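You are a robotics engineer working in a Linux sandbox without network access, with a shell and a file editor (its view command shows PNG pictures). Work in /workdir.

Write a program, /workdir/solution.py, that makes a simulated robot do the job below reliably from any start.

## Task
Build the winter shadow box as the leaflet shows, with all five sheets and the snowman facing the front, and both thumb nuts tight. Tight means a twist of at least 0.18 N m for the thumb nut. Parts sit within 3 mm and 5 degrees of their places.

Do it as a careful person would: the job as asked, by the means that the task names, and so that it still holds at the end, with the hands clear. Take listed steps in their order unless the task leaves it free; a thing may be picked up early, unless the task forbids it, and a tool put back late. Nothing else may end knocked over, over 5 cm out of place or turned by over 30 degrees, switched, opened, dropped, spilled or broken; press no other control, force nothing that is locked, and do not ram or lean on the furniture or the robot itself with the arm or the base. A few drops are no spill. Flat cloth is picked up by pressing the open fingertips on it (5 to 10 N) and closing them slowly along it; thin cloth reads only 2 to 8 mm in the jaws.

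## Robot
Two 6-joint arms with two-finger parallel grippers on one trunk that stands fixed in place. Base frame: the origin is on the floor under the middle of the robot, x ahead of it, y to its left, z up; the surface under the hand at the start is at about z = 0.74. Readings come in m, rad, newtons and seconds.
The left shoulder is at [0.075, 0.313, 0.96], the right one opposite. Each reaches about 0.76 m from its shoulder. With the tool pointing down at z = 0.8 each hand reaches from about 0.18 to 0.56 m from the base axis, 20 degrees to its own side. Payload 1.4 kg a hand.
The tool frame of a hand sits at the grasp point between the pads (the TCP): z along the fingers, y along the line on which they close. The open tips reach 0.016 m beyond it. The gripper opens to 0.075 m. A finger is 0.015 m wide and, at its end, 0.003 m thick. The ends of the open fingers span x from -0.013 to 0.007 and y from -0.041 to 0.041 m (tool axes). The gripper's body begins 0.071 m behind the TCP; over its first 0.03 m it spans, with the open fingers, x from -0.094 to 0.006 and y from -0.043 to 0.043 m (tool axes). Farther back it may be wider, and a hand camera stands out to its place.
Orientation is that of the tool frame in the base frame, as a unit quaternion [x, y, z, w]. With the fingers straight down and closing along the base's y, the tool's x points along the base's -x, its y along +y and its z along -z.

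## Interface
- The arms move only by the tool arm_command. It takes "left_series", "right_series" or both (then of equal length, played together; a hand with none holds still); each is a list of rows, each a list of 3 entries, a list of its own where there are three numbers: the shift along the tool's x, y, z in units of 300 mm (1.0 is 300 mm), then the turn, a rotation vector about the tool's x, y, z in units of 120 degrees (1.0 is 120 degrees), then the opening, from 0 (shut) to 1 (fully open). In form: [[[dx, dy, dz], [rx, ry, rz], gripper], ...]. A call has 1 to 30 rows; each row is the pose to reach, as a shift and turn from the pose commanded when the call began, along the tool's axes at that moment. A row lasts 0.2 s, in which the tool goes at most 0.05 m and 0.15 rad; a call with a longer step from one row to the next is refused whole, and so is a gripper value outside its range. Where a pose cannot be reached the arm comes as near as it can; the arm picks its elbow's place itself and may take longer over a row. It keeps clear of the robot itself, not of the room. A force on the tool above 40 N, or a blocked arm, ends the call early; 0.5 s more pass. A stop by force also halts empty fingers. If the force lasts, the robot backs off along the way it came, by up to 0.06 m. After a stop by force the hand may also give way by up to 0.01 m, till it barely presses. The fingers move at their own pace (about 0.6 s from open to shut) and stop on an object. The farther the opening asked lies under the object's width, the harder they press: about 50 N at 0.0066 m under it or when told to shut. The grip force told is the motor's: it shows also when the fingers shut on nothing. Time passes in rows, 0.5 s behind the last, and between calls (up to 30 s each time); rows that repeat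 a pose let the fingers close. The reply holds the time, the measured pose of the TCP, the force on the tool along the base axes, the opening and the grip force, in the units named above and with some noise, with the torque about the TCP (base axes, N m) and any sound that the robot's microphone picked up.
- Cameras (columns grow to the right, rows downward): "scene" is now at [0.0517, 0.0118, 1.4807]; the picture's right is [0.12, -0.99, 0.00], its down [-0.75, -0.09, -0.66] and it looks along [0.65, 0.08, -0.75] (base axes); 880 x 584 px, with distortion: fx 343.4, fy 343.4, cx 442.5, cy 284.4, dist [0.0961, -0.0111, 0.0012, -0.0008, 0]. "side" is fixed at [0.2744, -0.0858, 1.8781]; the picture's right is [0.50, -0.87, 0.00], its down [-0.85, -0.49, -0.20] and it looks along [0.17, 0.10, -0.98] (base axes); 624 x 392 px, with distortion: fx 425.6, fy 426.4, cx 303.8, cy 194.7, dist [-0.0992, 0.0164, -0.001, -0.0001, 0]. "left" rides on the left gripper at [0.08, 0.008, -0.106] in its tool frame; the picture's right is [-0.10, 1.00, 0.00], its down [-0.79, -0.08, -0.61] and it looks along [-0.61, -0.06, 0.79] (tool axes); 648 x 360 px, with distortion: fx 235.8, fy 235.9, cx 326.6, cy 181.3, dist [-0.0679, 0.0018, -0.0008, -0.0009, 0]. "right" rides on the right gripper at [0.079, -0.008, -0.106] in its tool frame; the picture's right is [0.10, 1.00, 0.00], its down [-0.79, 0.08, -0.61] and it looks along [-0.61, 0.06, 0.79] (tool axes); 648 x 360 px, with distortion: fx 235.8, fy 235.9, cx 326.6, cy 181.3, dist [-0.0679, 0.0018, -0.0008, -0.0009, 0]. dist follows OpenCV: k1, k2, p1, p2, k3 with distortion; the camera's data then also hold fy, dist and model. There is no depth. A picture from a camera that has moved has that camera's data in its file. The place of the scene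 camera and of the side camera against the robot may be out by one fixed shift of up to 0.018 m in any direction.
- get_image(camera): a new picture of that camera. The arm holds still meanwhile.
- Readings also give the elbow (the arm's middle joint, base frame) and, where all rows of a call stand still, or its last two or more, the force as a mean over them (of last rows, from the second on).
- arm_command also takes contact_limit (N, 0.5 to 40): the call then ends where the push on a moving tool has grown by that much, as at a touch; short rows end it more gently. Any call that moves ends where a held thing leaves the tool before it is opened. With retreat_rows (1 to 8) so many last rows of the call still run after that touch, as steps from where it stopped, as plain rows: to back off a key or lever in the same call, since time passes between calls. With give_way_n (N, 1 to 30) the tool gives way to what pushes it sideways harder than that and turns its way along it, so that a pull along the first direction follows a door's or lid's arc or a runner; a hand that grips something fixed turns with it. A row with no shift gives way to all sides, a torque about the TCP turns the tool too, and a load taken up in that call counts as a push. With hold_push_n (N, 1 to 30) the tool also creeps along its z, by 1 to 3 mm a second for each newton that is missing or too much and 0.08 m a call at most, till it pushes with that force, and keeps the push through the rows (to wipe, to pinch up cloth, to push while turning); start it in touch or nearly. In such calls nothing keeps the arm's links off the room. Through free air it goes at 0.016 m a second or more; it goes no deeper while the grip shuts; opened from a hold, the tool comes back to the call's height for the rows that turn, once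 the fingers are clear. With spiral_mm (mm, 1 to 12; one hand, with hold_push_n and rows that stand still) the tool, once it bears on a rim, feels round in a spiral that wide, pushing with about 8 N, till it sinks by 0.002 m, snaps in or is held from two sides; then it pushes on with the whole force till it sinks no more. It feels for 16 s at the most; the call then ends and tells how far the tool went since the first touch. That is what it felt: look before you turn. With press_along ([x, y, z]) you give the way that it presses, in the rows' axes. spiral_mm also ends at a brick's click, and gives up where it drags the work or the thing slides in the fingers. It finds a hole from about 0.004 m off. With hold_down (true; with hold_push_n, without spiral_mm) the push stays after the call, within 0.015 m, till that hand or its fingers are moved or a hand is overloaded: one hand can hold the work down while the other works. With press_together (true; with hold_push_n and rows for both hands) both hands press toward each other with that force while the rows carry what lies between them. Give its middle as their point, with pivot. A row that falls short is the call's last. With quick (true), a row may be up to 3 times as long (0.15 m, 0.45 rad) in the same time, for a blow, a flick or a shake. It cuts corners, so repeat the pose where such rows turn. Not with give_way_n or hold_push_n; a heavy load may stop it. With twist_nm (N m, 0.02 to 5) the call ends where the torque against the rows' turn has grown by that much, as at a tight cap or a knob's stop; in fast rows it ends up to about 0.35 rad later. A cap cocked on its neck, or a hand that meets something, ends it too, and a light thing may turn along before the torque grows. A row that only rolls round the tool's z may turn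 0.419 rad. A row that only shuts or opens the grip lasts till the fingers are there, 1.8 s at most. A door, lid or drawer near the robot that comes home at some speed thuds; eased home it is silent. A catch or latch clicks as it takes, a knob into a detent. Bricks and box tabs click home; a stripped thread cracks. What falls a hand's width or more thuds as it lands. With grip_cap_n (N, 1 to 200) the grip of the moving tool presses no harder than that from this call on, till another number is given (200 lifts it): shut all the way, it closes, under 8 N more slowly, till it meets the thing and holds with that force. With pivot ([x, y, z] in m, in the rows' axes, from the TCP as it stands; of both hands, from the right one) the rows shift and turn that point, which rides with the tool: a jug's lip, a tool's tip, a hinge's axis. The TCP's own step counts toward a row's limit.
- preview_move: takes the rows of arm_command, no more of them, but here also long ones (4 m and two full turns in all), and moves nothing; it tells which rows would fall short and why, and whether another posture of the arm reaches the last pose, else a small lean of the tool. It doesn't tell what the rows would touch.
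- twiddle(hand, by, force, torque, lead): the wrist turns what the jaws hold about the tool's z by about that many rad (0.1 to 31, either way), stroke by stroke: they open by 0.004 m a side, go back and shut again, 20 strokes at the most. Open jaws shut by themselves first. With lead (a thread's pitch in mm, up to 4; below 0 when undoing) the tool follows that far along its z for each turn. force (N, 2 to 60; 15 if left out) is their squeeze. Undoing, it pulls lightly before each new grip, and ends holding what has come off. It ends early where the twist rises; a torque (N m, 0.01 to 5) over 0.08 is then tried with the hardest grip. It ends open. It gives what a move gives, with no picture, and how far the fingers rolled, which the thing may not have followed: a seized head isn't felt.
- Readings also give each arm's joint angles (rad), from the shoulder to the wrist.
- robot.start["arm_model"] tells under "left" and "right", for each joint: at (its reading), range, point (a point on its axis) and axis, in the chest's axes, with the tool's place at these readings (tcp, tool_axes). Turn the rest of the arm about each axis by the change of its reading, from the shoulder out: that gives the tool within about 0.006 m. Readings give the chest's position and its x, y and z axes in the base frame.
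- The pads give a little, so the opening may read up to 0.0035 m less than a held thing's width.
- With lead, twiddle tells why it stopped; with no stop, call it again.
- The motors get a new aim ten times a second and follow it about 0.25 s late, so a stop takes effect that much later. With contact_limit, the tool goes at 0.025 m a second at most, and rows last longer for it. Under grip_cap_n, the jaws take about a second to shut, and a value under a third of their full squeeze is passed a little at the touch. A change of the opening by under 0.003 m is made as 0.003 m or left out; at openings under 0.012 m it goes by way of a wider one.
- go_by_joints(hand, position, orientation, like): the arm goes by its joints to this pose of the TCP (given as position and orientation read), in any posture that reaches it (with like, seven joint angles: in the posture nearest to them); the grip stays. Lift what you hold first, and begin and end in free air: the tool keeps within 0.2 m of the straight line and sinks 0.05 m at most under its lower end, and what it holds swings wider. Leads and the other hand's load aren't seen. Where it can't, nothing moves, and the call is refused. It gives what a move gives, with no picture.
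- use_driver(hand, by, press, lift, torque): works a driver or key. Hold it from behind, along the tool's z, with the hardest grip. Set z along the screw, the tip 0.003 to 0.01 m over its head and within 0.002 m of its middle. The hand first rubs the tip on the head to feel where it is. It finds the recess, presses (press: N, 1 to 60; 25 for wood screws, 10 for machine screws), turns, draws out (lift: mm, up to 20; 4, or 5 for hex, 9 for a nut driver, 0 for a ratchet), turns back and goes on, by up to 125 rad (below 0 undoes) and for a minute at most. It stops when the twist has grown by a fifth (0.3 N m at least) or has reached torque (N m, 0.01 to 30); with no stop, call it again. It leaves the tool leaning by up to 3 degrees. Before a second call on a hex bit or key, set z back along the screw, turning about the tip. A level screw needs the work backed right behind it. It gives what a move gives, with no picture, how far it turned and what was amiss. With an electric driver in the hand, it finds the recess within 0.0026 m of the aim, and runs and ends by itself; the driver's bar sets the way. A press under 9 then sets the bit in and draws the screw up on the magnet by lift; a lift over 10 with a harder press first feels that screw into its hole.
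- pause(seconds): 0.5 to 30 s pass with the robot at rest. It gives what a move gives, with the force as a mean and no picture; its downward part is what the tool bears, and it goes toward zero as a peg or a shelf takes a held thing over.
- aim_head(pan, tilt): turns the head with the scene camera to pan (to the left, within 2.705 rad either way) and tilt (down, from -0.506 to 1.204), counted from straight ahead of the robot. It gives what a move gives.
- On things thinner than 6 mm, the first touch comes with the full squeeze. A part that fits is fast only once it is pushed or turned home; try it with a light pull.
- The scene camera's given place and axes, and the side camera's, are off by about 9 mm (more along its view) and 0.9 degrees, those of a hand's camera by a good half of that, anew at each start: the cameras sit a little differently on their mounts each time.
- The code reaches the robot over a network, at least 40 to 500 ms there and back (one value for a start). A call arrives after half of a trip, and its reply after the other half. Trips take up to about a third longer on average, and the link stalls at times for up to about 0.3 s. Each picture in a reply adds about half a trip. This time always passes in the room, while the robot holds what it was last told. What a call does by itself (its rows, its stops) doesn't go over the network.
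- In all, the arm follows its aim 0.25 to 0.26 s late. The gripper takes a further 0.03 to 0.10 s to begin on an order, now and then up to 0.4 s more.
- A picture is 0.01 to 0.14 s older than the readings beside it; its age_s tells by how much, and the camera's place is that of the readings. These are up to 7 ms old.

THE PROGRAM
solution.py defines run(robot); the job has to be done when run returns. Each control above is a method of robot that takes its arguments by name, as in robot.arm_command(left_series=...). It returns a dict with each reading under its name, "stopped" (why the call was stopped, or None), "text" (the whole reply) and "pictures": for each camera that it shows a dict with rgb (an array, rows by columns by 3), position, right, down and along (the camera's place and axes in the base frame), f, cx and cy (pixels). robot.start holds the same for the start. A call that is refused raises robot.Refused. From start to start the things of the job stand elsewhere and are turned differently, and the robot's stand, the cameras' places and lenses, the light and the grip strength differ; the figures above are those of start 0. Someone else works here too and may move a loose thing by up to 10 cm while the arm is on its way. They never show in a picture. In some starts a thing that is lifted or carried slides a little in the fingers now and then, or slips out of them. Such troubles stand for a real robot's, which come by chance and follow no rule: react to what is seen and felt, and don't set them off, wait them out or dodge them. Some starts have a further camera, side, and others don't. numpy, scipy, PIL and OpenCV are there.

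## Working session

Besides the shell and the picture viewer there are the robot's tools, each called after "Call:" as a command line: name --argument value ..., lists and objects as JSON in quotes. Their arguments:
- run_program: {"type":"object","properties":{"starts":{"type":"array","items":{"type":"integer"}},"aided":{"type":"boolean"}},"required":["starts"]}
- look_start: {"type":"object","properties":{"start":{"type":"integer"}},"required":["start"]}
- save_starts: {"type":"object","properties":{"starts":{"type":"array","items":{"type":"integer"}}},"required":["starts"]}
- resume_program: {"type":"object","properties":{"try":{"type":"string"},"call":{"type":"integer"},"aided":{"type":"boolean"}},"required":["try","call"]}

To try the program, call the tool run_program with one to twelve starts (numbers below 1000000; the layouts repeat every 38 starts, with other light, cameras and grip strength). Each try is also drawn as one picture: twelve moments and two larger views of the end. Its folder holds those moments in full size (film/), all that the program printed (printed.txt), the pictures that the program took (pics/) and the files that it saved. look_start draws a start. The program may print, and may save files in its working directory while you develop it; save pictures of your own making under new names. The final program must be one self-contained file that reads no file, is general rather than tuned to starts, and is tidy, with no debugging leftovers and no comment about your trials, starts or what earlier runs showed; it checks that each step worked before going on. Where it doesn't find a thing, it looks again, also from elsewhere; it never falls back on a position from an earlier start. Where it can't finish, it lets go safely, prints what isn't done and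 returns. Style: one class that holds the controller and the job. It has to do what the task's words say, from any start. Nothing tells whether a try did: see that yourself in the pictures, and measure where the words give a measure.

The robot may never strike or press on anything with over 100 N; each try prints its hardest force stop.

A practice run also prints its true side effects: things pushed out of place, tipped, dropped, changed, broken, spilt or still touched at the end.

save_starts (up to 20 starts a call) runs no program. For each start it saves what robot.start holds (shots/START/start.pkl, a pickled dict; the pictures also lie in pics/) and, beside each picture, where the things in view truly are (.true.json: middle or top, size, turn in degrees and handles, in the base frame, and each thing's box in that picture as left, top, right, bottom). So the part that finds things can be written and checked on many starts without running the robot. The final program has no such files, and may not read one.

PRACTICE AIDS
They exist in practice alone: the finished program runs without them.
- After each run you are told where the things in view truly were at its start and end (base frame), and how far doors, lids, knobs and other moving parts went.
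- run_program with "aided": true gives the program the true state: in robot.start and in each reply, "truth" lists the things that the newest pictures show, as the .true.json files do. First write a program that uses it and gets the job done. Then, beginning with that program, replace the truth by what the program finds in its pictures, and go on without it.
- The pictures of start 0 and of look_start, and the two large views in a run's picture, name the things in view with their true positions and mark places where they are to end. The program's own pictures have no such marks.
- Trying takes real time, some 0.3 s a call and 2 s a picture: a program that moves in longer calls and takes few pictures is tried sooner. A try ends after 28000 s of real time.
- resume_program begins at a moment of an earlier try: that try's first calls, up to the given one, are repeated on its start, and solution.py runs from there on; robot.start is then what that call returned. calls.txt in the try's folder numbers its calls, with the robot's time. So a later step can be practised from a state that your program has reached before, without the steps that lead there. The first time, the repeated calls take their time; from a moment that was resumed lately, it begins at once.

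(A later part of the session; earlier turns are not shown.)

```bash
cd /workdir && wc -l src/* && grep -n "def sheet_shows" -A48 src/g_find.py && grep -n "def find_sheet" -A70 src/g_find.py
```

```text
   244 src/a_head.py
   245 src/b_model.py
   180 src/c_vision.py
    59 src/d_colour.py
   252 src/e_control.py
    72 src/f_look.py
   318 src/g_find.py
   150 src/h_plan.py
   308 src/i_handle.py
   414 src/j_job.py
     4 src/z_run.py
  2246 total
135:    def sheet_shows(self, name, yaw, shifts):
136-        """Looks from close by whether a sheet stands where it is noted, or at one of some shifts along its foot."""
137-        T, view = self.where(name), self.close_view(name, yaw, 50 * DEG, 0.24)
138-        maps = colour_maps(view)
139-        fits = [self.fit_resting([view], PARTS[name], T @ pose((0, y, 0)), self.solids(name)) for y in shifts]
140-        best = max(fits, key=lambda fit: fit.match * (0.3 + bar_colours(view, maps, name, fit.pose).min())
141-                   * math.sqrt(fit.count))
142-        print("DBG shows", name, round(best.match, 2), best.count, bar_colours(view, maps, name, best.pose) * 100, self.dbg_error(name, best.pose))
143-        self.put(name, best.pose)
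144-        return best.match > 0.6 and bar_colours(view, maps, name, best.pose).min() > 0.12
145-
146-    def find_sheet(self, name):
147-        """Looks for a sheet in its slot and in the free rails."""
148-        last, others = self.things[name].pose, [self.things[other].pose for other in SLOTS.keys() - {name}]
149-        for T in sorted(RAILS + SEATS[name], key=lambda T: np.linalg.norm((T - last)[:2, 3])):
150-            if not any((np.abs(other - T)[:2, 3] < [0.012, 0.07]).all() for other in others):
151-                self.put(name, self.box @ T)
152-                shifts = [0.0] if T is SEATS[name][0] else np.arange(-45, 46, 15) * MM
153-                if self.sheet_shows(name, -10 * DEG, shifts) and self.sheet_shows(name, -50 * DEG, [0.0]):
154-                    return
155-        self.put(name, self.box @ last)
156-        raise Trouble(f"the {name} sheet stands neither in the rails nor in its slot")
157-
158-    def find_in(self, view, name):
159-        """Looks for a loose thing anywhere in a view, and notes its place if it shows clearly."""
160-        hits = self.spot(view, PARTS[name], self.unclaimed(name), self.solids(name))
161-        print("DBG find", name, view.camera, [(round(h.colour,2), round(h.match,2), round(h.shown,2), lies(h.pose)) for h in hits[:3]])
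162-        if name in NUTS and name in self.things:
163-            hits.sort(key=lambda hit: (hit.merit < 0.6, np.linalg.norm(hit.pose[:3, 3] - self.where(name)[:3, 3])))
164-        if not hits or hits[0].merit < (0.34 if name in FIGURES else 0.6):
165-            return False
166-        self.put(name, hits[0].pose)
167-        if name == "snowman":
168-            self.face_known = False
169-        return True
170-
171-    def find(self, *names):
172-        """Finds these things and all lost ones: from the head, then with the hands out of the way, then with the hands."""
173-        self.lost += [name for name in names if name not in self.lost]
174-        for name in SLOTS.keys() & self.lost:
175-            self.find_sheet(name)
176-            self.lost.remove(name)
177-
178-        def search(view):
179-            self.lost = [name for name in self.lost if not self.find_in(view, name)]
180-            return not self.lost
181-
182-        if not self.lost or search(self.overview()):
183-            return
123:    def find_sheets(self, view):
124-        """Tells the sheets in the rails apart by the colour of their top bars."""
125-        maps, names, places = colour_maps(view), list(SLOTS), [self.box @ T for T in RAILS]
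126-        shares = np.array([[bar_colours(view, maps, name, T).mean() for T in places] for name in names])
127-        rails = list(max(itertools.permutations(range(5)), key=lambda order: shares[range(5), order].sum()))
128-        print("DBG sheets", rails, shares[range(5), rails])
129-        if shares[range(5), rails].min() < 0.25:
130-            return False
131-        for name, rail in zip(names, rails):
132-            self.put(name, places[rail])
133-        return True
134-
135-    def sheet_shows(self, name, yaw, shifts):
136-        """Looks from close by whether a sheet stands where it is noted, or at one of some shifts along its foot."""
137-        T, view = self.where(name), self.close_view(name, yaw, 50 * DEG, 0.24)
138-        maps = colour_maps(view)
139-        fits = [self.fit_resting([view], PARTS[name], T @ pose((0, y, 0)), self.solids(name)) for y in shifts]
140-        best = max(fits, key=lambda fit: fit.match * (0.3 + bar_colours(view, maps, name, fit.pose).min())
141-                   * math.sqrt(fit.count))
142-        print("DBG shows", name, round(best.match, 2), best.count, bar_colours(view, maps, name, best.pose) * 100, self.dbg_error(name, best.pose))
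143-        self.put(name, best.pose)
144-        return best.match > 0.6 and bar_colours(view, maps, name, best.pose).min() > 0.12
145-
146:    def find_sheet(self, name):
147-        """Looks for a sheet in its slot and in the free rails."""
148-        last, others = self.things[name].pose, [self.things[other].pose for other in SLOTS.keys() - {name}]
149-        for T in sorted(RAILS + SEATS[name], key=lambda T: np.linalg.norm((T - last)[:2, 3])):
150-            if not any((np.abs(other - T)[:2, 3] < [0.012, 0.07]).all() for other in others):
151-                self.put(name, self.box @ T)
152-                shifts = [0.0] if T is SEATS[name][0] else np.arange(-45, 46, 15) * MM
153-                if self.sheet_shows(name, -10 * DEG, shifts) and self.sheet_shows(name, -50 * DEG, [0.0]):
154-                    return
155-        self.put(name, self.box @ last)
156-        raise Trouble(f"the {name} sheet stands neither in the rails nor in its slot")
157-
158-    def find_in(self, view, name):
159-        """Looks for a loose thing anywhere in a view, and notes its place if it shows clearly."""
160-        hits = self.spot(view, PARTS[name], self.unclaimed(name), self.solids(name))
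161-        print("DBG find", name, view.camera, [(round(h.colour,2), round(h.match,2), round(h.shown,2), lies(h.pose)) for h in hits[:3]])
162-        if name in NUTS and name in self.things:
163-            hits.sort(key=lambda hit: (hit.merit < 0.6, np.linalg.norm(hit.pose[:3, 3] - self.where(name)[:3, 3])))
164-        if not hits or hits[0].merit < (0.34 if name in FIGURES else 0.6):
165-            return False
166-        self.put(name, hits[0].pose)
167-        if name == "snowman":
168-            self.face_known = False
169-        return True
170-
171-    def find(self, *names):
172-        """Finds these things and all lost ones: from the head, then with the hands out of the way, then with the hands."""
173-        self.lost += [name for name in names if name not in self.lost]
174-        for name in SLOTS.keys() & self.lost:
175-            self.find_sheet(name)
176-            self.lost.remove(name)
177-
178-        def search(view):
179-            self.lost = [name for name in self.lost if not self.find_in(view, name)]
180-            return not self.lost
181-
182-        if not self.lost or search(self.overview()):
183-            return
184-        for hand in SIDE:
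185-            self.park(hand)
186-        if search(self.overview(-0.25)):
187-            return
188-        for hand, y, turn in (("right", -0.2, 0), ("right", -0.16, 40), ("right", -0.42, 0), ("left", 0.05, -30),
189-                              ("left", 0.25, 0)):
190-            view = self.look_at(hand, apply(self.box, (-0.06, y, 0.03)), turn * DEG, 65 * DEG, 0.3)
191-            self.sight_box(view)
192-            self.park(hand)
193-            if search(view):
194-                return
195-        raise Trouble(f"the {self.lost[0]} is nowhere to be seen")
196-
197-    def refit(self, name, view):
198-        """Corrects a resting thing's pose by a close view. Tells whether it still is about where it was."""
199-        part, T, solids = PARTS[name], self.where(name), self.solids(name)
200-        fit = self.fit_resting([view], part, T, solids)
201-        if fit.match < 0.75 and not part.sheet:
202-            free = self.unclaimed(name)
203-            hits = self.spot(view, part, lambda at: free(at) & (np.linalg.norm(at - T[:3, 3], axis=1) < 0.06), solids)
204-            if hits and hits[0].match > fit.match + 0.03:
205-                fit = SimpleNamespace(pose=closest_twin(part, hits[0].pose, T), match=hits[0].match, count=fit.count)
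206-        print("DBG refit", name, round(fit.match,2), fit.count, (fit.pose[:3,3]-T[:3,3])*1000, self.dbg_error(name, fit.pose))
207-        painted = name in FIGURES and paint_scores(view, colour_maps(view), part.paint, fit.pose[None])[0] > 0.55
208-        if fit.match < (0.45 if painted else 0.6) or fit.count < (15 if part.sheet else 25):
209-            return False
210-        self.put(name, self.grounded(part, fit.pose, view.pose[:3, 3]))
211-        return True
212-
213-    def grounded(self, part, T, eye):
214-        """T moved along the line of sight to the nearest height at which the part can rest."""
215-        lift = part.lying[1] if part.lying and lies(T) else 0.0
216-        drop = min(self.table + lift + np.array([0, BOARD_TOP, FLOOR_TOP, WALL_TOP, ROOF_TOP, THREAD_TOP]) - T[2, 3], key=abs)
```

```bash
cd /workdir && cat src/a_head.py src/b_model.py
```

```text
"""Builds the winter shadow box with two soft arms, by camera and kinematics alone.

All poses are 4 x 4 matrices in the base frame. Lengths are in metres, except in tables that are scaled by MM.
"""
import functools
import itertools
import math
from types import SimpleNamespace

import cv2
import numpy as np
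from scipy.spatial.transform import Rotation

MM = 1e-3
DEG = math.pi / 180


# ---------------------------------------------------------------- poses

def rotv(vector):
    return cv2.Rodrigues(np.asarray(vector, float))[0]


def logm(R):
    return Rotation.from_matrix(R).as_rotvec()


def rx(a):
    c, s = math.cos(a), math.sin(a)
    return np.array([[1, 0, 0], [0, c, -s], [0, s, c]])


def ry(a):
    c, s = math.cos(a), math.sin(a)
    return np.array([[c, 0, s], [0, 1, 0], [-s, 0, c]])


def rz(a):
    c, s = math.cos(a), math.sin(a)
    return np.array([[c, -s, 0], [s, c, 0], [0, 0, 1]])


def pose(p=(0, 0, 0), R=None):
    T = np.eye(4)
    T[:3, 3] = p
    if R is not None:
        T[:3, :3] = R
    return T


def inv(T):
    return pose(-T[:3, :3].T @ T[:3, 3], T[:3, :3].T)


def apply(T, points):
    return np.asarray(points) @ T[:3, :3].T + T[:3, 3]


def twist(v):
    """The pose made of a shift v[:3] and a rotation vector v[3:]."""
    return pose(v[:3], rotv(v[3:]))


def untwist(T):
    return np.r_[T[:3, 3], logm(T[:3, :3])]


def shifted(T, dx=0.0, dy=0.0, dz=0.0):
    return pose((dx, dy, dz)) @ T


def heading(T, axis=0):
    return math.atan2(T[1, axis], T[0, axis])


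def wrap(angle):
    return (angle + math.pi) % (2 * math.pi) - math.pi


def unit(v):
    return v / (np.linalg.norm(v, axis=-1, keepdims=True) + 1e-12)


def aim(yaw=0.0, pitch=0.0):
    """Tool axes with the camera behind the fingers as seen along yaw, the fingers leaning ahead by pitch."""
    return rz(yaw) @ ry(math.pi - pitch)


def between(A, B, step=0.02, turn=0.08):
    """Poses on the straight way from A to B, without A."""
    shift, spin = B[:3, 3] - A[:3, 3], logm(A[:3, :3].T @ B[:3, :3])
    n = max(1, math.ceil(np.linalg.norm(shift) / step), math.ceil(np.linalg.norm(spin) / turn))
    return [pose(A[:3, 3] + shift * k / n, A[:3, :3] @ rotv(spin * k / n)) for k in range(1, n + 1)]


# ---------------------------------------------------------------- the arms

SIDE = {"left": 1.0, "right": -1.0}
OTHER = {"left": "right", "right": "left"}
SHOULDER = np.array([0.06, 0.3, 0.96])
OUTSET, UPPER, FORE, ELBOW_SET, LINK, HAND, CRANK = 0.0204, 0.264, 0.2523, 0.2402, 0.0739, 0.1663, 0.0445
Q_LOW = np.array([-2.58, -1.53, 0.30, -1.535, 0.04, -2.059])
Q_HIGH = np.array([3.0, 2.059, 3.05, 1.535, 3.10, 2.059])
LAG = np.array([[7, 18, 12, 13, 11, 10], [7, 20, 16, 15, 11, 10]]) * 1e-3
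PLAY = np.array([3, 2, 1, 1, 1, 1]) * 1e-3
STIFFNESS = np.array([80, 80, 80, 10, 10, 10.0])
GIVE = np.array([0, 0.9, 0.5, 7, 7, 0]) * 1e-3
LEVERS = np.array([0.45, 0.45, 0.35, 0.25, 0.18, 0.1])
JAW = 0.075


def skeleton(hand, q):
    """The tool pose, and a point on each joint's axis with that axis."""
    s = SIDE[hand]
    base = rz(-s * q[0])
    slopes = q[1], q[1] + q[2] - ELBOW_SET, q[1] + q[2] + q[3]
    points = [SHOULDER * [1, s, 1]]
    points.append(points[0] + OUTSET * base[:, 0])
    for length, slope in zip((UPPER, FORE, LINK), slopes):
        points.append(points[-1] + length * (base @ [math.sin(slope), 0, math.cos(slope)]))
    points.append(points[-1])
    wrist = base @ ry(slopes[2])
    R = wrist @ rx(-s * (q[4] - math.pi / 2)) @ rz(-s * q[5])
    axes = [-s * base[:, 2], base[:, 1], base[:, 1], base[:, 1], -s * wrist[:, 0], -s * R[:, 2]]
    return pose(points[-1] + R @ [CRANK, 0, HAND], R), np.array(points), np.array(axes)


def sag(hand, q):
    """How far the arm's own weight bends each joint beyond its motor."""
    T, points, axes = skeleton(hand, q)
    masses = [(1, points[1:3].mean(0), 1.0), (2, points[2:4].mean(0), 1.0), (3, points[4], 0.5),
              (5, apply(T, (-0.03, 0, -0.1)), 0.9)]
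    return GIVE * sum(np.cross(at - points, [0, 0, -9.8 * mass]) * axes * (np.arange(6) <= link)[:, None]
                      for link, at, mass in masses).sum(1)


def forward(hand, q):
    return skeleton(hand, q)[0]


def jacobian(T, points, axes):
    """How a pose T shifts and turns, in its own axes, for a turn about each of the axes."""
    return np.vstack([(np.cross(axes, T[:3, 3] - points) @ T[:3, :3]).T, (axes @ T[:3, :3]).T])


def inverse(hand, T):
    """Joint angles for a tool pose; out of reach, the elbow's angle comes out beyond its range."""
    s, R = SIDE[hand], T[:3, :3]
    w = T[:3, 3] - R @ [CRANK, 0, HAND] - SHOULDER * [1, s, 1]
    swing = math.atan2(w[1], w[0])
    M = rz(-swing) @ R
    slope = math.atan2(-M[0, 2], -M[2, 2]) + math.pi
    r, z = math.hypot(w[0], w[1]) - OUTSET - LINK * math.sin(slope), w[2] - LINK * math.cos(slope)
    c = (r * r + z * z - UPPER ** 2 - FORE ** 2) / (2 * UPPER * FORE)
    bend = math.acos(max(-1.0, min(1.0, c)))
    lift = math.atan2(r, z) - math.atan2(FORE * math.sin(bend), UPPER + FORE * math.cos(bend))
    elbow = bend + ELBOW_SET - max(0.0, c - 1.0)
    return np.array([-s * swing, lift, elbow, slope - lift - elbow,
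                     math.pi / 2 + s * math.asin(max(-1.0, min(1.0, M[1, 2]))), -s * math.atan2(M[1, 0], M[1, 1])])


def sharpened(hand, q, T, weights):
    """Joint angles near q that agree with a reading of the tool's pose; weights tell how much finer that is."""
    here, points, axes = skeleton(hand, q)
    weights = np.repeat(weights, 3)
    rows = np.vstack([jacobian(here, points, axes) * weights[:, None], np.eye(6)])
    return q + np.linalg.lstsq(rows, np.r_[untwist(inv(here) @ T) * weights, np.zeros(6)], rcond=None)[0]


def slack(q):
    """How far the joint nearest to the end of its range is from that end; a stretched elbow counts by the reach left."""
    bend = q[2] - ELBOW_SET
    return float(min((q - Q_LOW).min(), (Q_HIGH - q).min(), 1.5 * (0.96 - math.cos(max(bend, 0.0)) + min(bend, 0.0))))


def length(*stops):
    """Roughly how far the hand moves along a chain of joint angles."""
    return float(np.linalg.norm(np.diff(stops, axis=0) * LEVERS, axis=1).sum())


def hand_blocks(hand, opening):
    """The hand as blocks of eight corners each, in the tool frame."""
    def block(near, far):
        return np.array([(x, y, z) for z, xs, ys in (near, far) for x in xs for y in ys], float) * MM

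    half, side = opening / MM / 2, 8 * SIDE[hand]
    levels = [(16, -9, 2.6), (-10, -31, 7.5), (-40, -58, 20), (-55, -94, 26), (-72, -94, 26)]
    blocks = []
    for s in (1, -1):
        cuts = [(z, (x, 6), (s * half, s * (half + thick))) for z, x, thick in levels]
        blocks += [block(a, b) for a, b in zip(cuts, cuts[1:])]
    for z0, z1, xs, ys in ((-60, -101, (-94, 6), (-43, 43)), (-101, -200, (-78, -11), (-33, 33)),
                           (-108, -120, (-11, 75), (side - 6, side + 6)),
                           (-99, -133, (72, 105), (side - 13, side + 13))):
        blocks.append(block((z0, xs, ys), (z1, xs, ys)))
    return blocks


def spread(block, gap=0.012):
    """Points that cover the faces of a block."""
    cube = block.reshape(2, 2, 2, 3)
    counts = [math.ceil(np.linalg.norm(np.diff(cube, axis=k), axis=-1).max() / gap) + 1 for k in range(3)]
    blends = [np.c_[1 - t, t] for t in (np.linspace(0, 1, n) for n in counts)]
    points = np.einsum("ai,bj,ck,ijkx->abcx", *blends, cube)
    outside = np.ones(counts, bool)
    outside[1:-1, 1:-1, 1:-1] = False
    return points[outside]


@functools.lru_cache(maxsize=None)
def hand_points(hand, opening_mm):
    """Points on the hand, and the room that each should be given."""
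    points = np.vstack([spread(block, 0.007 if block[0, 2] > 0 else 0.016)
                        for block in hand_blocks(hand, opening_mm * MM)])
    points = points[np.unique((points * 1e4).round(), axis=0, return_index=True)[1]]
    return points, np.clip(-0.06 * points[:, 2], 0, 0.005)


def distance(points, room, solids):
    """The least gap between some points, each with its room round it, and some solids."""
    frames, low, high = (np.array(column) for column in zip(*solids))
    local = np.einsum("sni,sij->snj", points - frames[:, None, :3, 3], frames[:, :3, :3], optimize=True)
    out = np.maximum(low[:, None] - local, local - high[:, None])
    return float((np.linalg.norm(np.maximum(out, 0), axis=-1) + np.minimum(out.max(-1), 0) - room).min())


def near(points, solids, margin):
    """Those solids that may come within margin of the points."""
    frames, low, high = (np.array(column) for column in zip(*solids))
    middle = np.einsum("sij,sj->si", frames[:, :3, :3], (low + high) / 2) + frames[:, :3, 3]
    half = np.einsum("sij,sj->si", np.abs(frames[:, :3, :3]), (high - low) / 2) + margin
    close = ((middle - half < points.max(0)) & (middle + half > points.min(0))).all(1)
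    return list(itertools.compress(solids, close))


def solid_points(solids, gap=0.012):
    return np.vstack([apply(frame, spread(np.array(list(itertools.product(*zip(low, high)))), gap))
                      for frame, low, high in solids])


def eased(count):
    """Shares of a way, up to all of it, that start and end gently."""
    t = np.arange(1, count + 1) / count
    return t - 0.7 * np.sin(2 * math.pi * t) / (2 * math.pi)

# ---------------------------------------------------------------- the kit
# The box frame has its origin on the table under the middle of the shadow box, x to its back and y to its left.
# An outline is an array of rows: a point, the edge's direction there, and the way it must face to be seen.
# A solid is a box given as (pose, low corner, high corner).

BOARD_LOW, BOARD_HIGH = np.array([-116, -360, 0]) * MM, np.array([144, 360, 9]) * MM
BOARD_TOP, FLOOR_TOP, RING_TOP, WALL_TOP, ROOF_TOP, STUD_TOP = np.array([9, 21, 27.7, 123, 131, 141.5]) * MM
THREAD_TOP, THREAD_PITCH = 136.5 * MM, 1 * MM
PERCH = THREAD_TOP - ROOF_TOP
WALL_MIDDLE, WALL_FRONT = 75.7 * MM, -32 * MM
STUDS = np.array([[20, 78.3], [20, -78.3]]) * MM
RINGS = {"snowman": np.array([-54, 40]) * MM, "fir": np.array([-54, -45]) * MM}
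SLOTS = {"night sky": 60 * MM, "village": 40 * MM, "fir wood": 20 * MM, "snowdrift": 0.0, "front arch": -20 * MM}
RAILS_X, RAILS_Y = (np.arange(5) * 45 - 76) * MM, 235 * MM
RAILS = [pose((x, RAILS_Y, BOARD_TOP)) for x in RAILS_X]
SHEET_COLOURS = {"night sky": "blue", "village": "purple", "fir wood": "green", "snowdrift": "white", "front arch": "red"}


def solid(low, high, T=None, scale=MM):
    return np.eye(4) if T is None else T, np.minimum(low, high) * scale, np.maximum(low, high) * scale


def moved_solids(T, solids):
    return [(T @ frame, low, high) for frame, low, high in solids]


def moved(T, outline):
    return np.hstack([apply(T, outline[:, :3]), outline[:, 3:6] @ T[:3, :3].T, outline[:, 6:] @ T[:3, :3].T])


def line(a, b, count, facing=(0, 0, 0), scale=MM):
    a, b = np.array(a) * scale, np.array(b) * scale
    points = a + (b - a) * ((np.arange(count) + 0.5) / count)[:, None]
    return np.hstack([points, np.tile(np.r_[unit(b - a), facing], (count, 1))])


def circle(centre, radius, count, facing=0):
    a = np.arange(count) * 2 * math.pi / count
    out = np.c_[np.cos(a), np.sin(a), 0 * a]
    return np.hstack([np.array(centre) + radius * out, np.cross([0, 0, 1], out), facing * out])


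def frame_model():
    """Outline and solids of the shadow box's frame."""
    edges = [line((-74, -90, 21), (-74, 90, 21), 24), line((73.5, -60, 21), (73.5, 60, 21), 16)]
    solids = [solid((-74, -90, 9), (74, 90, 21))]
    for s in (1, -1):
        solids += [solid((-32, s * 73.5, 21), (72, s * 87, 123)), solid((-31, s * 64.5, 21), (71, s * 73.5, 122.5))]
        edges += [line((-74, s * 90, 21), (-40, s * 90, 21), 5), line((-32, s * 87, 123), (72, s * 87, 123), 20)]
        for x, tooth in ((-32, -31), (72, 71)):
            edges += [line((x, s * 87, 21), (x, s * 87, 123), 18), line((x, s * 74, 123), (x, s * 87, 123), 3),
                      line((tooth, s * 64.5, 21), (tooth, s * 64.5, 111), 14)]
        for x in (slot / MM for slot in SLOTS.values()):
            edges.append(line((x - 3, s * 73.5, 123), (x + 3, s * 73.5, 123), 2))
            for e in (1, -1):
                edges += [line((x + e * 2.17, s * 64.5, 24), (x + e * 2.17, s * 64.5, 105), 10, (0, -s, 0)),
                          line((x + e * 4.2, s * 66.5, 123), (x + e * 4.2, s * 71.5, 123), 2)]
            if x < 50:
                edges.append(line((x + 6.2, s * 64.5, 123), (x + 13.8, s * 64.5, 123), 3))
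    for x, y in RINGS.values():
        edges += [circle((x, y, RING_TOP), 17.2 * MM, 24), circle((x, y, RING_TOP), 13.55 * MM, 20)]
    return np.vstack(edges), solids


def board_model():
    """Outline and solids of the board, with its rails and the blocks at the frame's corners."""
    edges = [line((x, -360, 9), (x, 360, 9), 60) for x in (-115.8, 143.6)]
    edges += [line((-116, y, 9), (144, y, 9), 24) for y in (-360, 360)]
    solids = [solid(BOARD_LOW, BOARD_HIGH, scale=1)]
    solids += [solid((x * 52, y * 68, 9), (x * 82.5, y * 98.5, 17)) for x in (1, -1) for y in (1, -1)]
    for x in RAILS_X / MM:
        edges += [line((x - 8.3, 175, z), (x - 8.3, 295, z), 10) for z in (9, 22)]
        solids.append(solid((x - 8.3, 174.5, 9), (x + 8.3, 295.5, 22)))
    return np.vstack(edges), solids


FRAME_OUTLINE, FRAME_SOLIDS = frame_model()
BOARD_OUTLINE, BOARD_SOLIDS = board_model()
ROOF_PLACE = solid((-36, -92, 123), (76, 92, 131))
BODY = [solid((-200, -500, 0), (182, 500, 860)), solid((-200, -500, 0), (160, 500, 905)),
        solid((-50, 215, 0), (145, 385, 1000)), solid((-50, -215, 0), (145, -385, 1000))]


def finger_outline(opening):
    """The fingers' outline as their own hand's camera sees it."""
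    edges = []
    for s in (1, -1):
        def at(x, thick, z):
            return np.array([x, s * (opening / MM / 2 + thick), z])

        tip, heel = at(5.6, 2.56, 15.8), at(-8.1, 0, 16)
        kink = at(5.07, 7.49, -10)
        for a, b, count in ((tip, kink, 12), (kink, at(5.55, 23.65, -50), 16), (heel, at(-46.6, 1.83, -30), 14),
                            (at(6, 0, 16), heel, 5), (tip, at(5.6, 0, 15.8), 3)):
            edges.append(line(a + 0.18 * (b - a), b - 0.12 * (b - a), count))
    return np.vstack(edges)


def ball(centre, radius, low, high, colour):
    angles = np.linspace(*np.arcsin(np.clip((np.array([low, high]) - centre) / radius, -1, 1)), 9)[:-1]
    return [(radius * math.cos(a), centre + radius * math.sin(a), colour) for a in angles]


def band(radii, heights, lean=0.0, count=16):
    """Points on circles about z, each with a surface normal that leans up from the level by lean."""
    rings = [circle((0, 0, z * MM), r * MM, count, 1) for r, z in np.broadcast(radii, heights)]
    points = np.vstack(rings)
    return np.c_[points[:, :3], points[:, 6:8] * math.cos(lean), np.full(len(points), math.sin(lean))]


def turned_part(profile, **facts):
    """A solid of revolution about z, from rows of radius, height and the colour of the way to the next row."""
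    rim = np.array([row[:2] for row in profile], float) * MM
    normals, colours = unit(np.diff(rim, axis=0)[:, ::-1] * [1, -1]), [row[2] for row in profile]
    levels = np.arange(rim[0, 1] + 0.5 * MM, rim[-1, 1], 1.5 * MM)
    radii = np.interp(levels, rim[:, 1], rim[:, 0])

    def hidden(points, eye):
        way = (eye - points)[:, None]
        along = (levels - points[:, 2:]) / (way[..., 2] + 1e-9)
        passing = np.linalg.norm(points[:, None, :2] + along[..., None] * way[..., :2], axis=-1)
        return ((along > 0) & (passing < radii - 0.35 * MM)).any(1)

    def outline(eye):
        bearing, out = math.atan2(eye[1], eye[0]), math.hypot(eye[0], eye[1])
        rows = [np.zeros((0, 9))]
        for k, (a, b, (nr, nz)) in enumerate(zip(rim, rim[1:], normals)):
            cosine = (nr * a[0] - nz * (eye[2] - a[1])) / (nr * out + 1e-12)
            for angle in (math.acos(cosine), -math.acos(cosine)) if abs(cosine) < 1 else ():
                ends = [rz(bearing + angle) @ [r, 0, z] for r, z in (a, b)]
                rows.append(line(*ends, max(1, round(np.linalg.norm(b - a) / (2 * MM))), scale=1))
            if k:
                ring = circle((0, 0, a[1]), a[0], max(6, round(a[0] / (0.4 * MM))))
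                radial = ring[:, :2] @ eye[:2] / max(a[0], 1e-6) - a[0]
                below, above = (n[0] * radial + n[1] * (eye[2] - a[1]) > 0 for n in normals[k - 1:k + 1])
                rows.append(ring[(below | above) if colours[k - 1] != colours[k] else below != above])
        rows = np.vstack(rows)
        return rows[~hidden(rows[:, :3], eye)]

    radius, height = rim.max(0)
    step = np.linspace(rim[0, 1], height, 1 + math.ceil((height - rim[0, 1]) / 0.02))
    widths = [radii[(levels > a) & (levels < b)].max() for a, b in zip(step, step[1:])]
    return SimpleNamespace(
        outline=outline, hidden=hidden, own=[], sheet=False, radius=radius, height=height, **facts,
        solids=[solid((-w, -w, a), (w, w, b), scale=1) for w, a, b in zip(widths, step, step[1:])])


def brick_outline(x, y, low, high, count):
    corners = [(-x, -y), (x, -y), (x, y), (-x, y)]
    return np.vstack([line((*a, z0), (*(a if z0 != z1 else b), z1), count if z0 == z1 else 2)
                      for a, b in zip(corners, corners[1:] + corners[:1])
                      for z0, z1 in ((low, low), (high, high), (low, high))])


def square_part(outline, solids, **facts):
    return SimpleNamespace(outline=outline, own=solids, solids=solids, lying=None, **facts)


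def sheet_part(corners):
    """A sheet whose window or picture has its edges along a chain of corners, given by y and z."""
    rim = brick_outline(2, 70, 0, 100, 16)
    picture = np.vstack([line((0, *a), (0, *b), max(1, round(math.dist(a, b) / 6)))
                         for a, b in zip(corners, corners[1:])])

    def outline(eye):
        face = moved(pose((math.copysign(2 * MM, eye[0]), 0, 0)), picture)
        return np.vstack([rim, face]) if abs(unit(eye)[0]) > 0.3 else rim

    return square_part(outline, [solid((-2, -70, 0), (2, 70, 100))], sheet=True, waist=94 * MM, width=4 * MM)


# A part's paint tells where each colour shows on it; its first colour is the one to look for.
# Its waist is the height of the place to grip, and its width the size across that place.
# A figure may lie on its side, with the given tilt of its axis and height of its origin.
STUD = turned_part([(2.9, 123, "steel")] + ball(138.6, 2.9, 138.6, 141.5, "steel") + [(0, 141.5, "steel")])
SNOWMAN = turned_part(
    [(0, 0, "pink"), (12.6, 0, "pink"), (12.6, 7.2, "pink")] + ball(19, 13, 7.2, 30.6, "white")
    + ball(38.2, 9.5, 30.6, 45.9, "white")
    + [(5.5, 45.9, "black"), (10, 45.9, "black"), (10, 48.1, "black"), (7.5, 48.1, "teal"), (7.5, 51, "teal"),
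       (6.5, 51, "black"), (6.5, 59, "black"), (0, 59, "black")],
    paint={"pink": np.vstack([band(12.6, [1.5, 5]), band(8, 0, -math.pi / 2)]),
           "white": np.vstack([band(12.5, [17, 23], 0.2), band(9, 37)]),
           "black": np.vstack([band(6.5, [53, 57]), band(4, 59, math.pi / 2)])},
    waist=19 * MM, width=26 * MM, lying=(95.5 * DEG, 14.8 * MM))
FIR = turned_part(
    [(0, 0, "yellow"), (12.8, 0, "yellow"), (12.8, 7, "yellow"), (3.5, 7, "brown"), (3.5, 13, "green"),
     (14.4, 13, "green"), (14.4, 21.1, "green"), (8.9, 28.4, "green"), (11.4, 28.4, "green"), (11.4, 36.2, "green"),
     (6.9, 42, "green"), (8.1, 42, "green"), (0, 61, "green")],
    paint={"green": np.vstack([band(14, [15, 20]), band([10.5, 11, 6.5, 3], [25, 33, 44, 52], 0.4)]),
           "yellow": np.vstack([band(12.6, [1.5, 5], -0.7), band(8, 0, -math.pi / 2)])},
    waist=18 * MM, width=28.5 * MM, lying=(101 * DEG, 18.2 * MM))
NUT = turned_part(
    [(0, 0, "brass"), (6.2, 0, "brass"), (6.2, 3.9, "brass"), (12.5, 3.9, "brass"), (12.5, 12.8, "face"),
     (2.9, 12.8, "hole"), (0, 12.8, "hole")],
    paint={"yellow": np.vstack([band([6, 11], 13, math.pi / 2), band(12.7, [6, 11])]),
           "not yellow": band(19, 8, math.pi / 2)},
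    waist=9 * MM, width=25.6 * MM, lying=None)
ROOF_OUTLINE = np.vstack([brick_outline(56, 92, 0, 8, 16), brick_outline(9, 17.2, 8, 30, 5)]
                         + [circle(np.array([0, y, 8]) * MM, 3.7 * MM, 10) for y in (-78, 78)])
ROOF = square_part(
    lambda eye: ROOF_OUTLINE, [solid((-56, -92, 0), (56, 92, 8)), solid((-9, -17.2, 8), (9, 17.2, 30))],
    paint={"red": np.vstack([band([3, 8], 30, math.pi / 2), band(9, [14, 24])]),
           "white": band([42, 52], 8, math.pi / 2)},
    sheet=False, waist=21 * MM)
WINDOW = [(58, 24), (58, 88), (-58, 88), (-58, 24)]
ARCH = [(58, 15), (58, 66), (37, 86), (-37, 86), (-58, 66), (-58, 15), (58, 15)]
MOON = [(-31 + 9.5 * math.cos(a), 72 + 9.5 * math.sin(a)) for a in np.arange(13) * 30 * DEG]
NOSE = np.array([(r, 0, 38) for r in (10.5, 11.5, 12.5, 13.5)]) * MM
BUTTONS_AND_EYES = np.array([(12.6, 0, 15.7), (12.5, 0, 23.2), (8.6, 3.4, 41.2), (8.6, -3.4, 41.2)]) * MM
FIGURES, NUTS = ("snowman", "fir"), ("first nut", "second nut")
PARTS = {"snowman": SNOWMAN, "fir": FIR, "roof": ROOF, **dict.fromkeys(NUTS, NUT),
         **{name: sheet_part(edges) for name, edges in zip(SLOTS, (MOON, WINDOW, WINDOW, WINDOW, ARCH))}}


# The poses against the box in which each part is in its place.
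SEATS = {**{name: [pose((x, y, FLOOR_TOP), rz(math.pi))] for name, (x, y) in RINGS.items()},
         **{name: [pose((x, 0, FLOOR_TOP))] for name, x in SLOTS.items()},
         "roof": [pose((STUDS[0, 0], 0, WALL_TOP), rz(turn)) for turn in (0, math.pi)],
         **{name: [pose((x, y, ROOF_TOP))] for name, (x, y) in zip(NUTS, STUDS)}}


def patch(xs, ys, z):
    return np.array([(x * MM, y * MM, z * MM, 0, 0, 1) for x in xs for y in ys])


BOX_PAINT = {"wood": np.vstack([patch([-108, -96], range(-350, 351, 50), 9), patch([-80, -40, 0], [-350, 350], 9)]),
             "not wood": np.vstack([patch([-126, -140], range(-350, 351, 50), 0), patch([-80, -40, 0], [-372, 372], 0)]),
             "white": patch([-66, -20, 20, 60], [-15, 15], 21)}


def box_outline(eye, roof):
    """The outline of the frame with its studs, and of the roof if that has a pose."""
    studs = [moved(pose((x, y, 0)), STUD.outline(eye - [x, y, 0])[::2]) for x, y in STUDS]
    return np.vstack([FRAME_OUTLINE, *studs, *([] if roof is None else [moved(roof, ROOF_OUTLINE)] * 2)])


def lies(T):
    return T[2, 2] < 0.7


def closest_twin(part, T, other):
    """Of the poses that look like T, the one that is turned most like the other."""
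    turns = (0, math.pi) if part.own else np.arange(360) * DEG
    return T @ pose(R=max((rz(a) for a in turns), key=lambda R: np.sum(T[:3, :3] @ R * other[:3, :3])))
```

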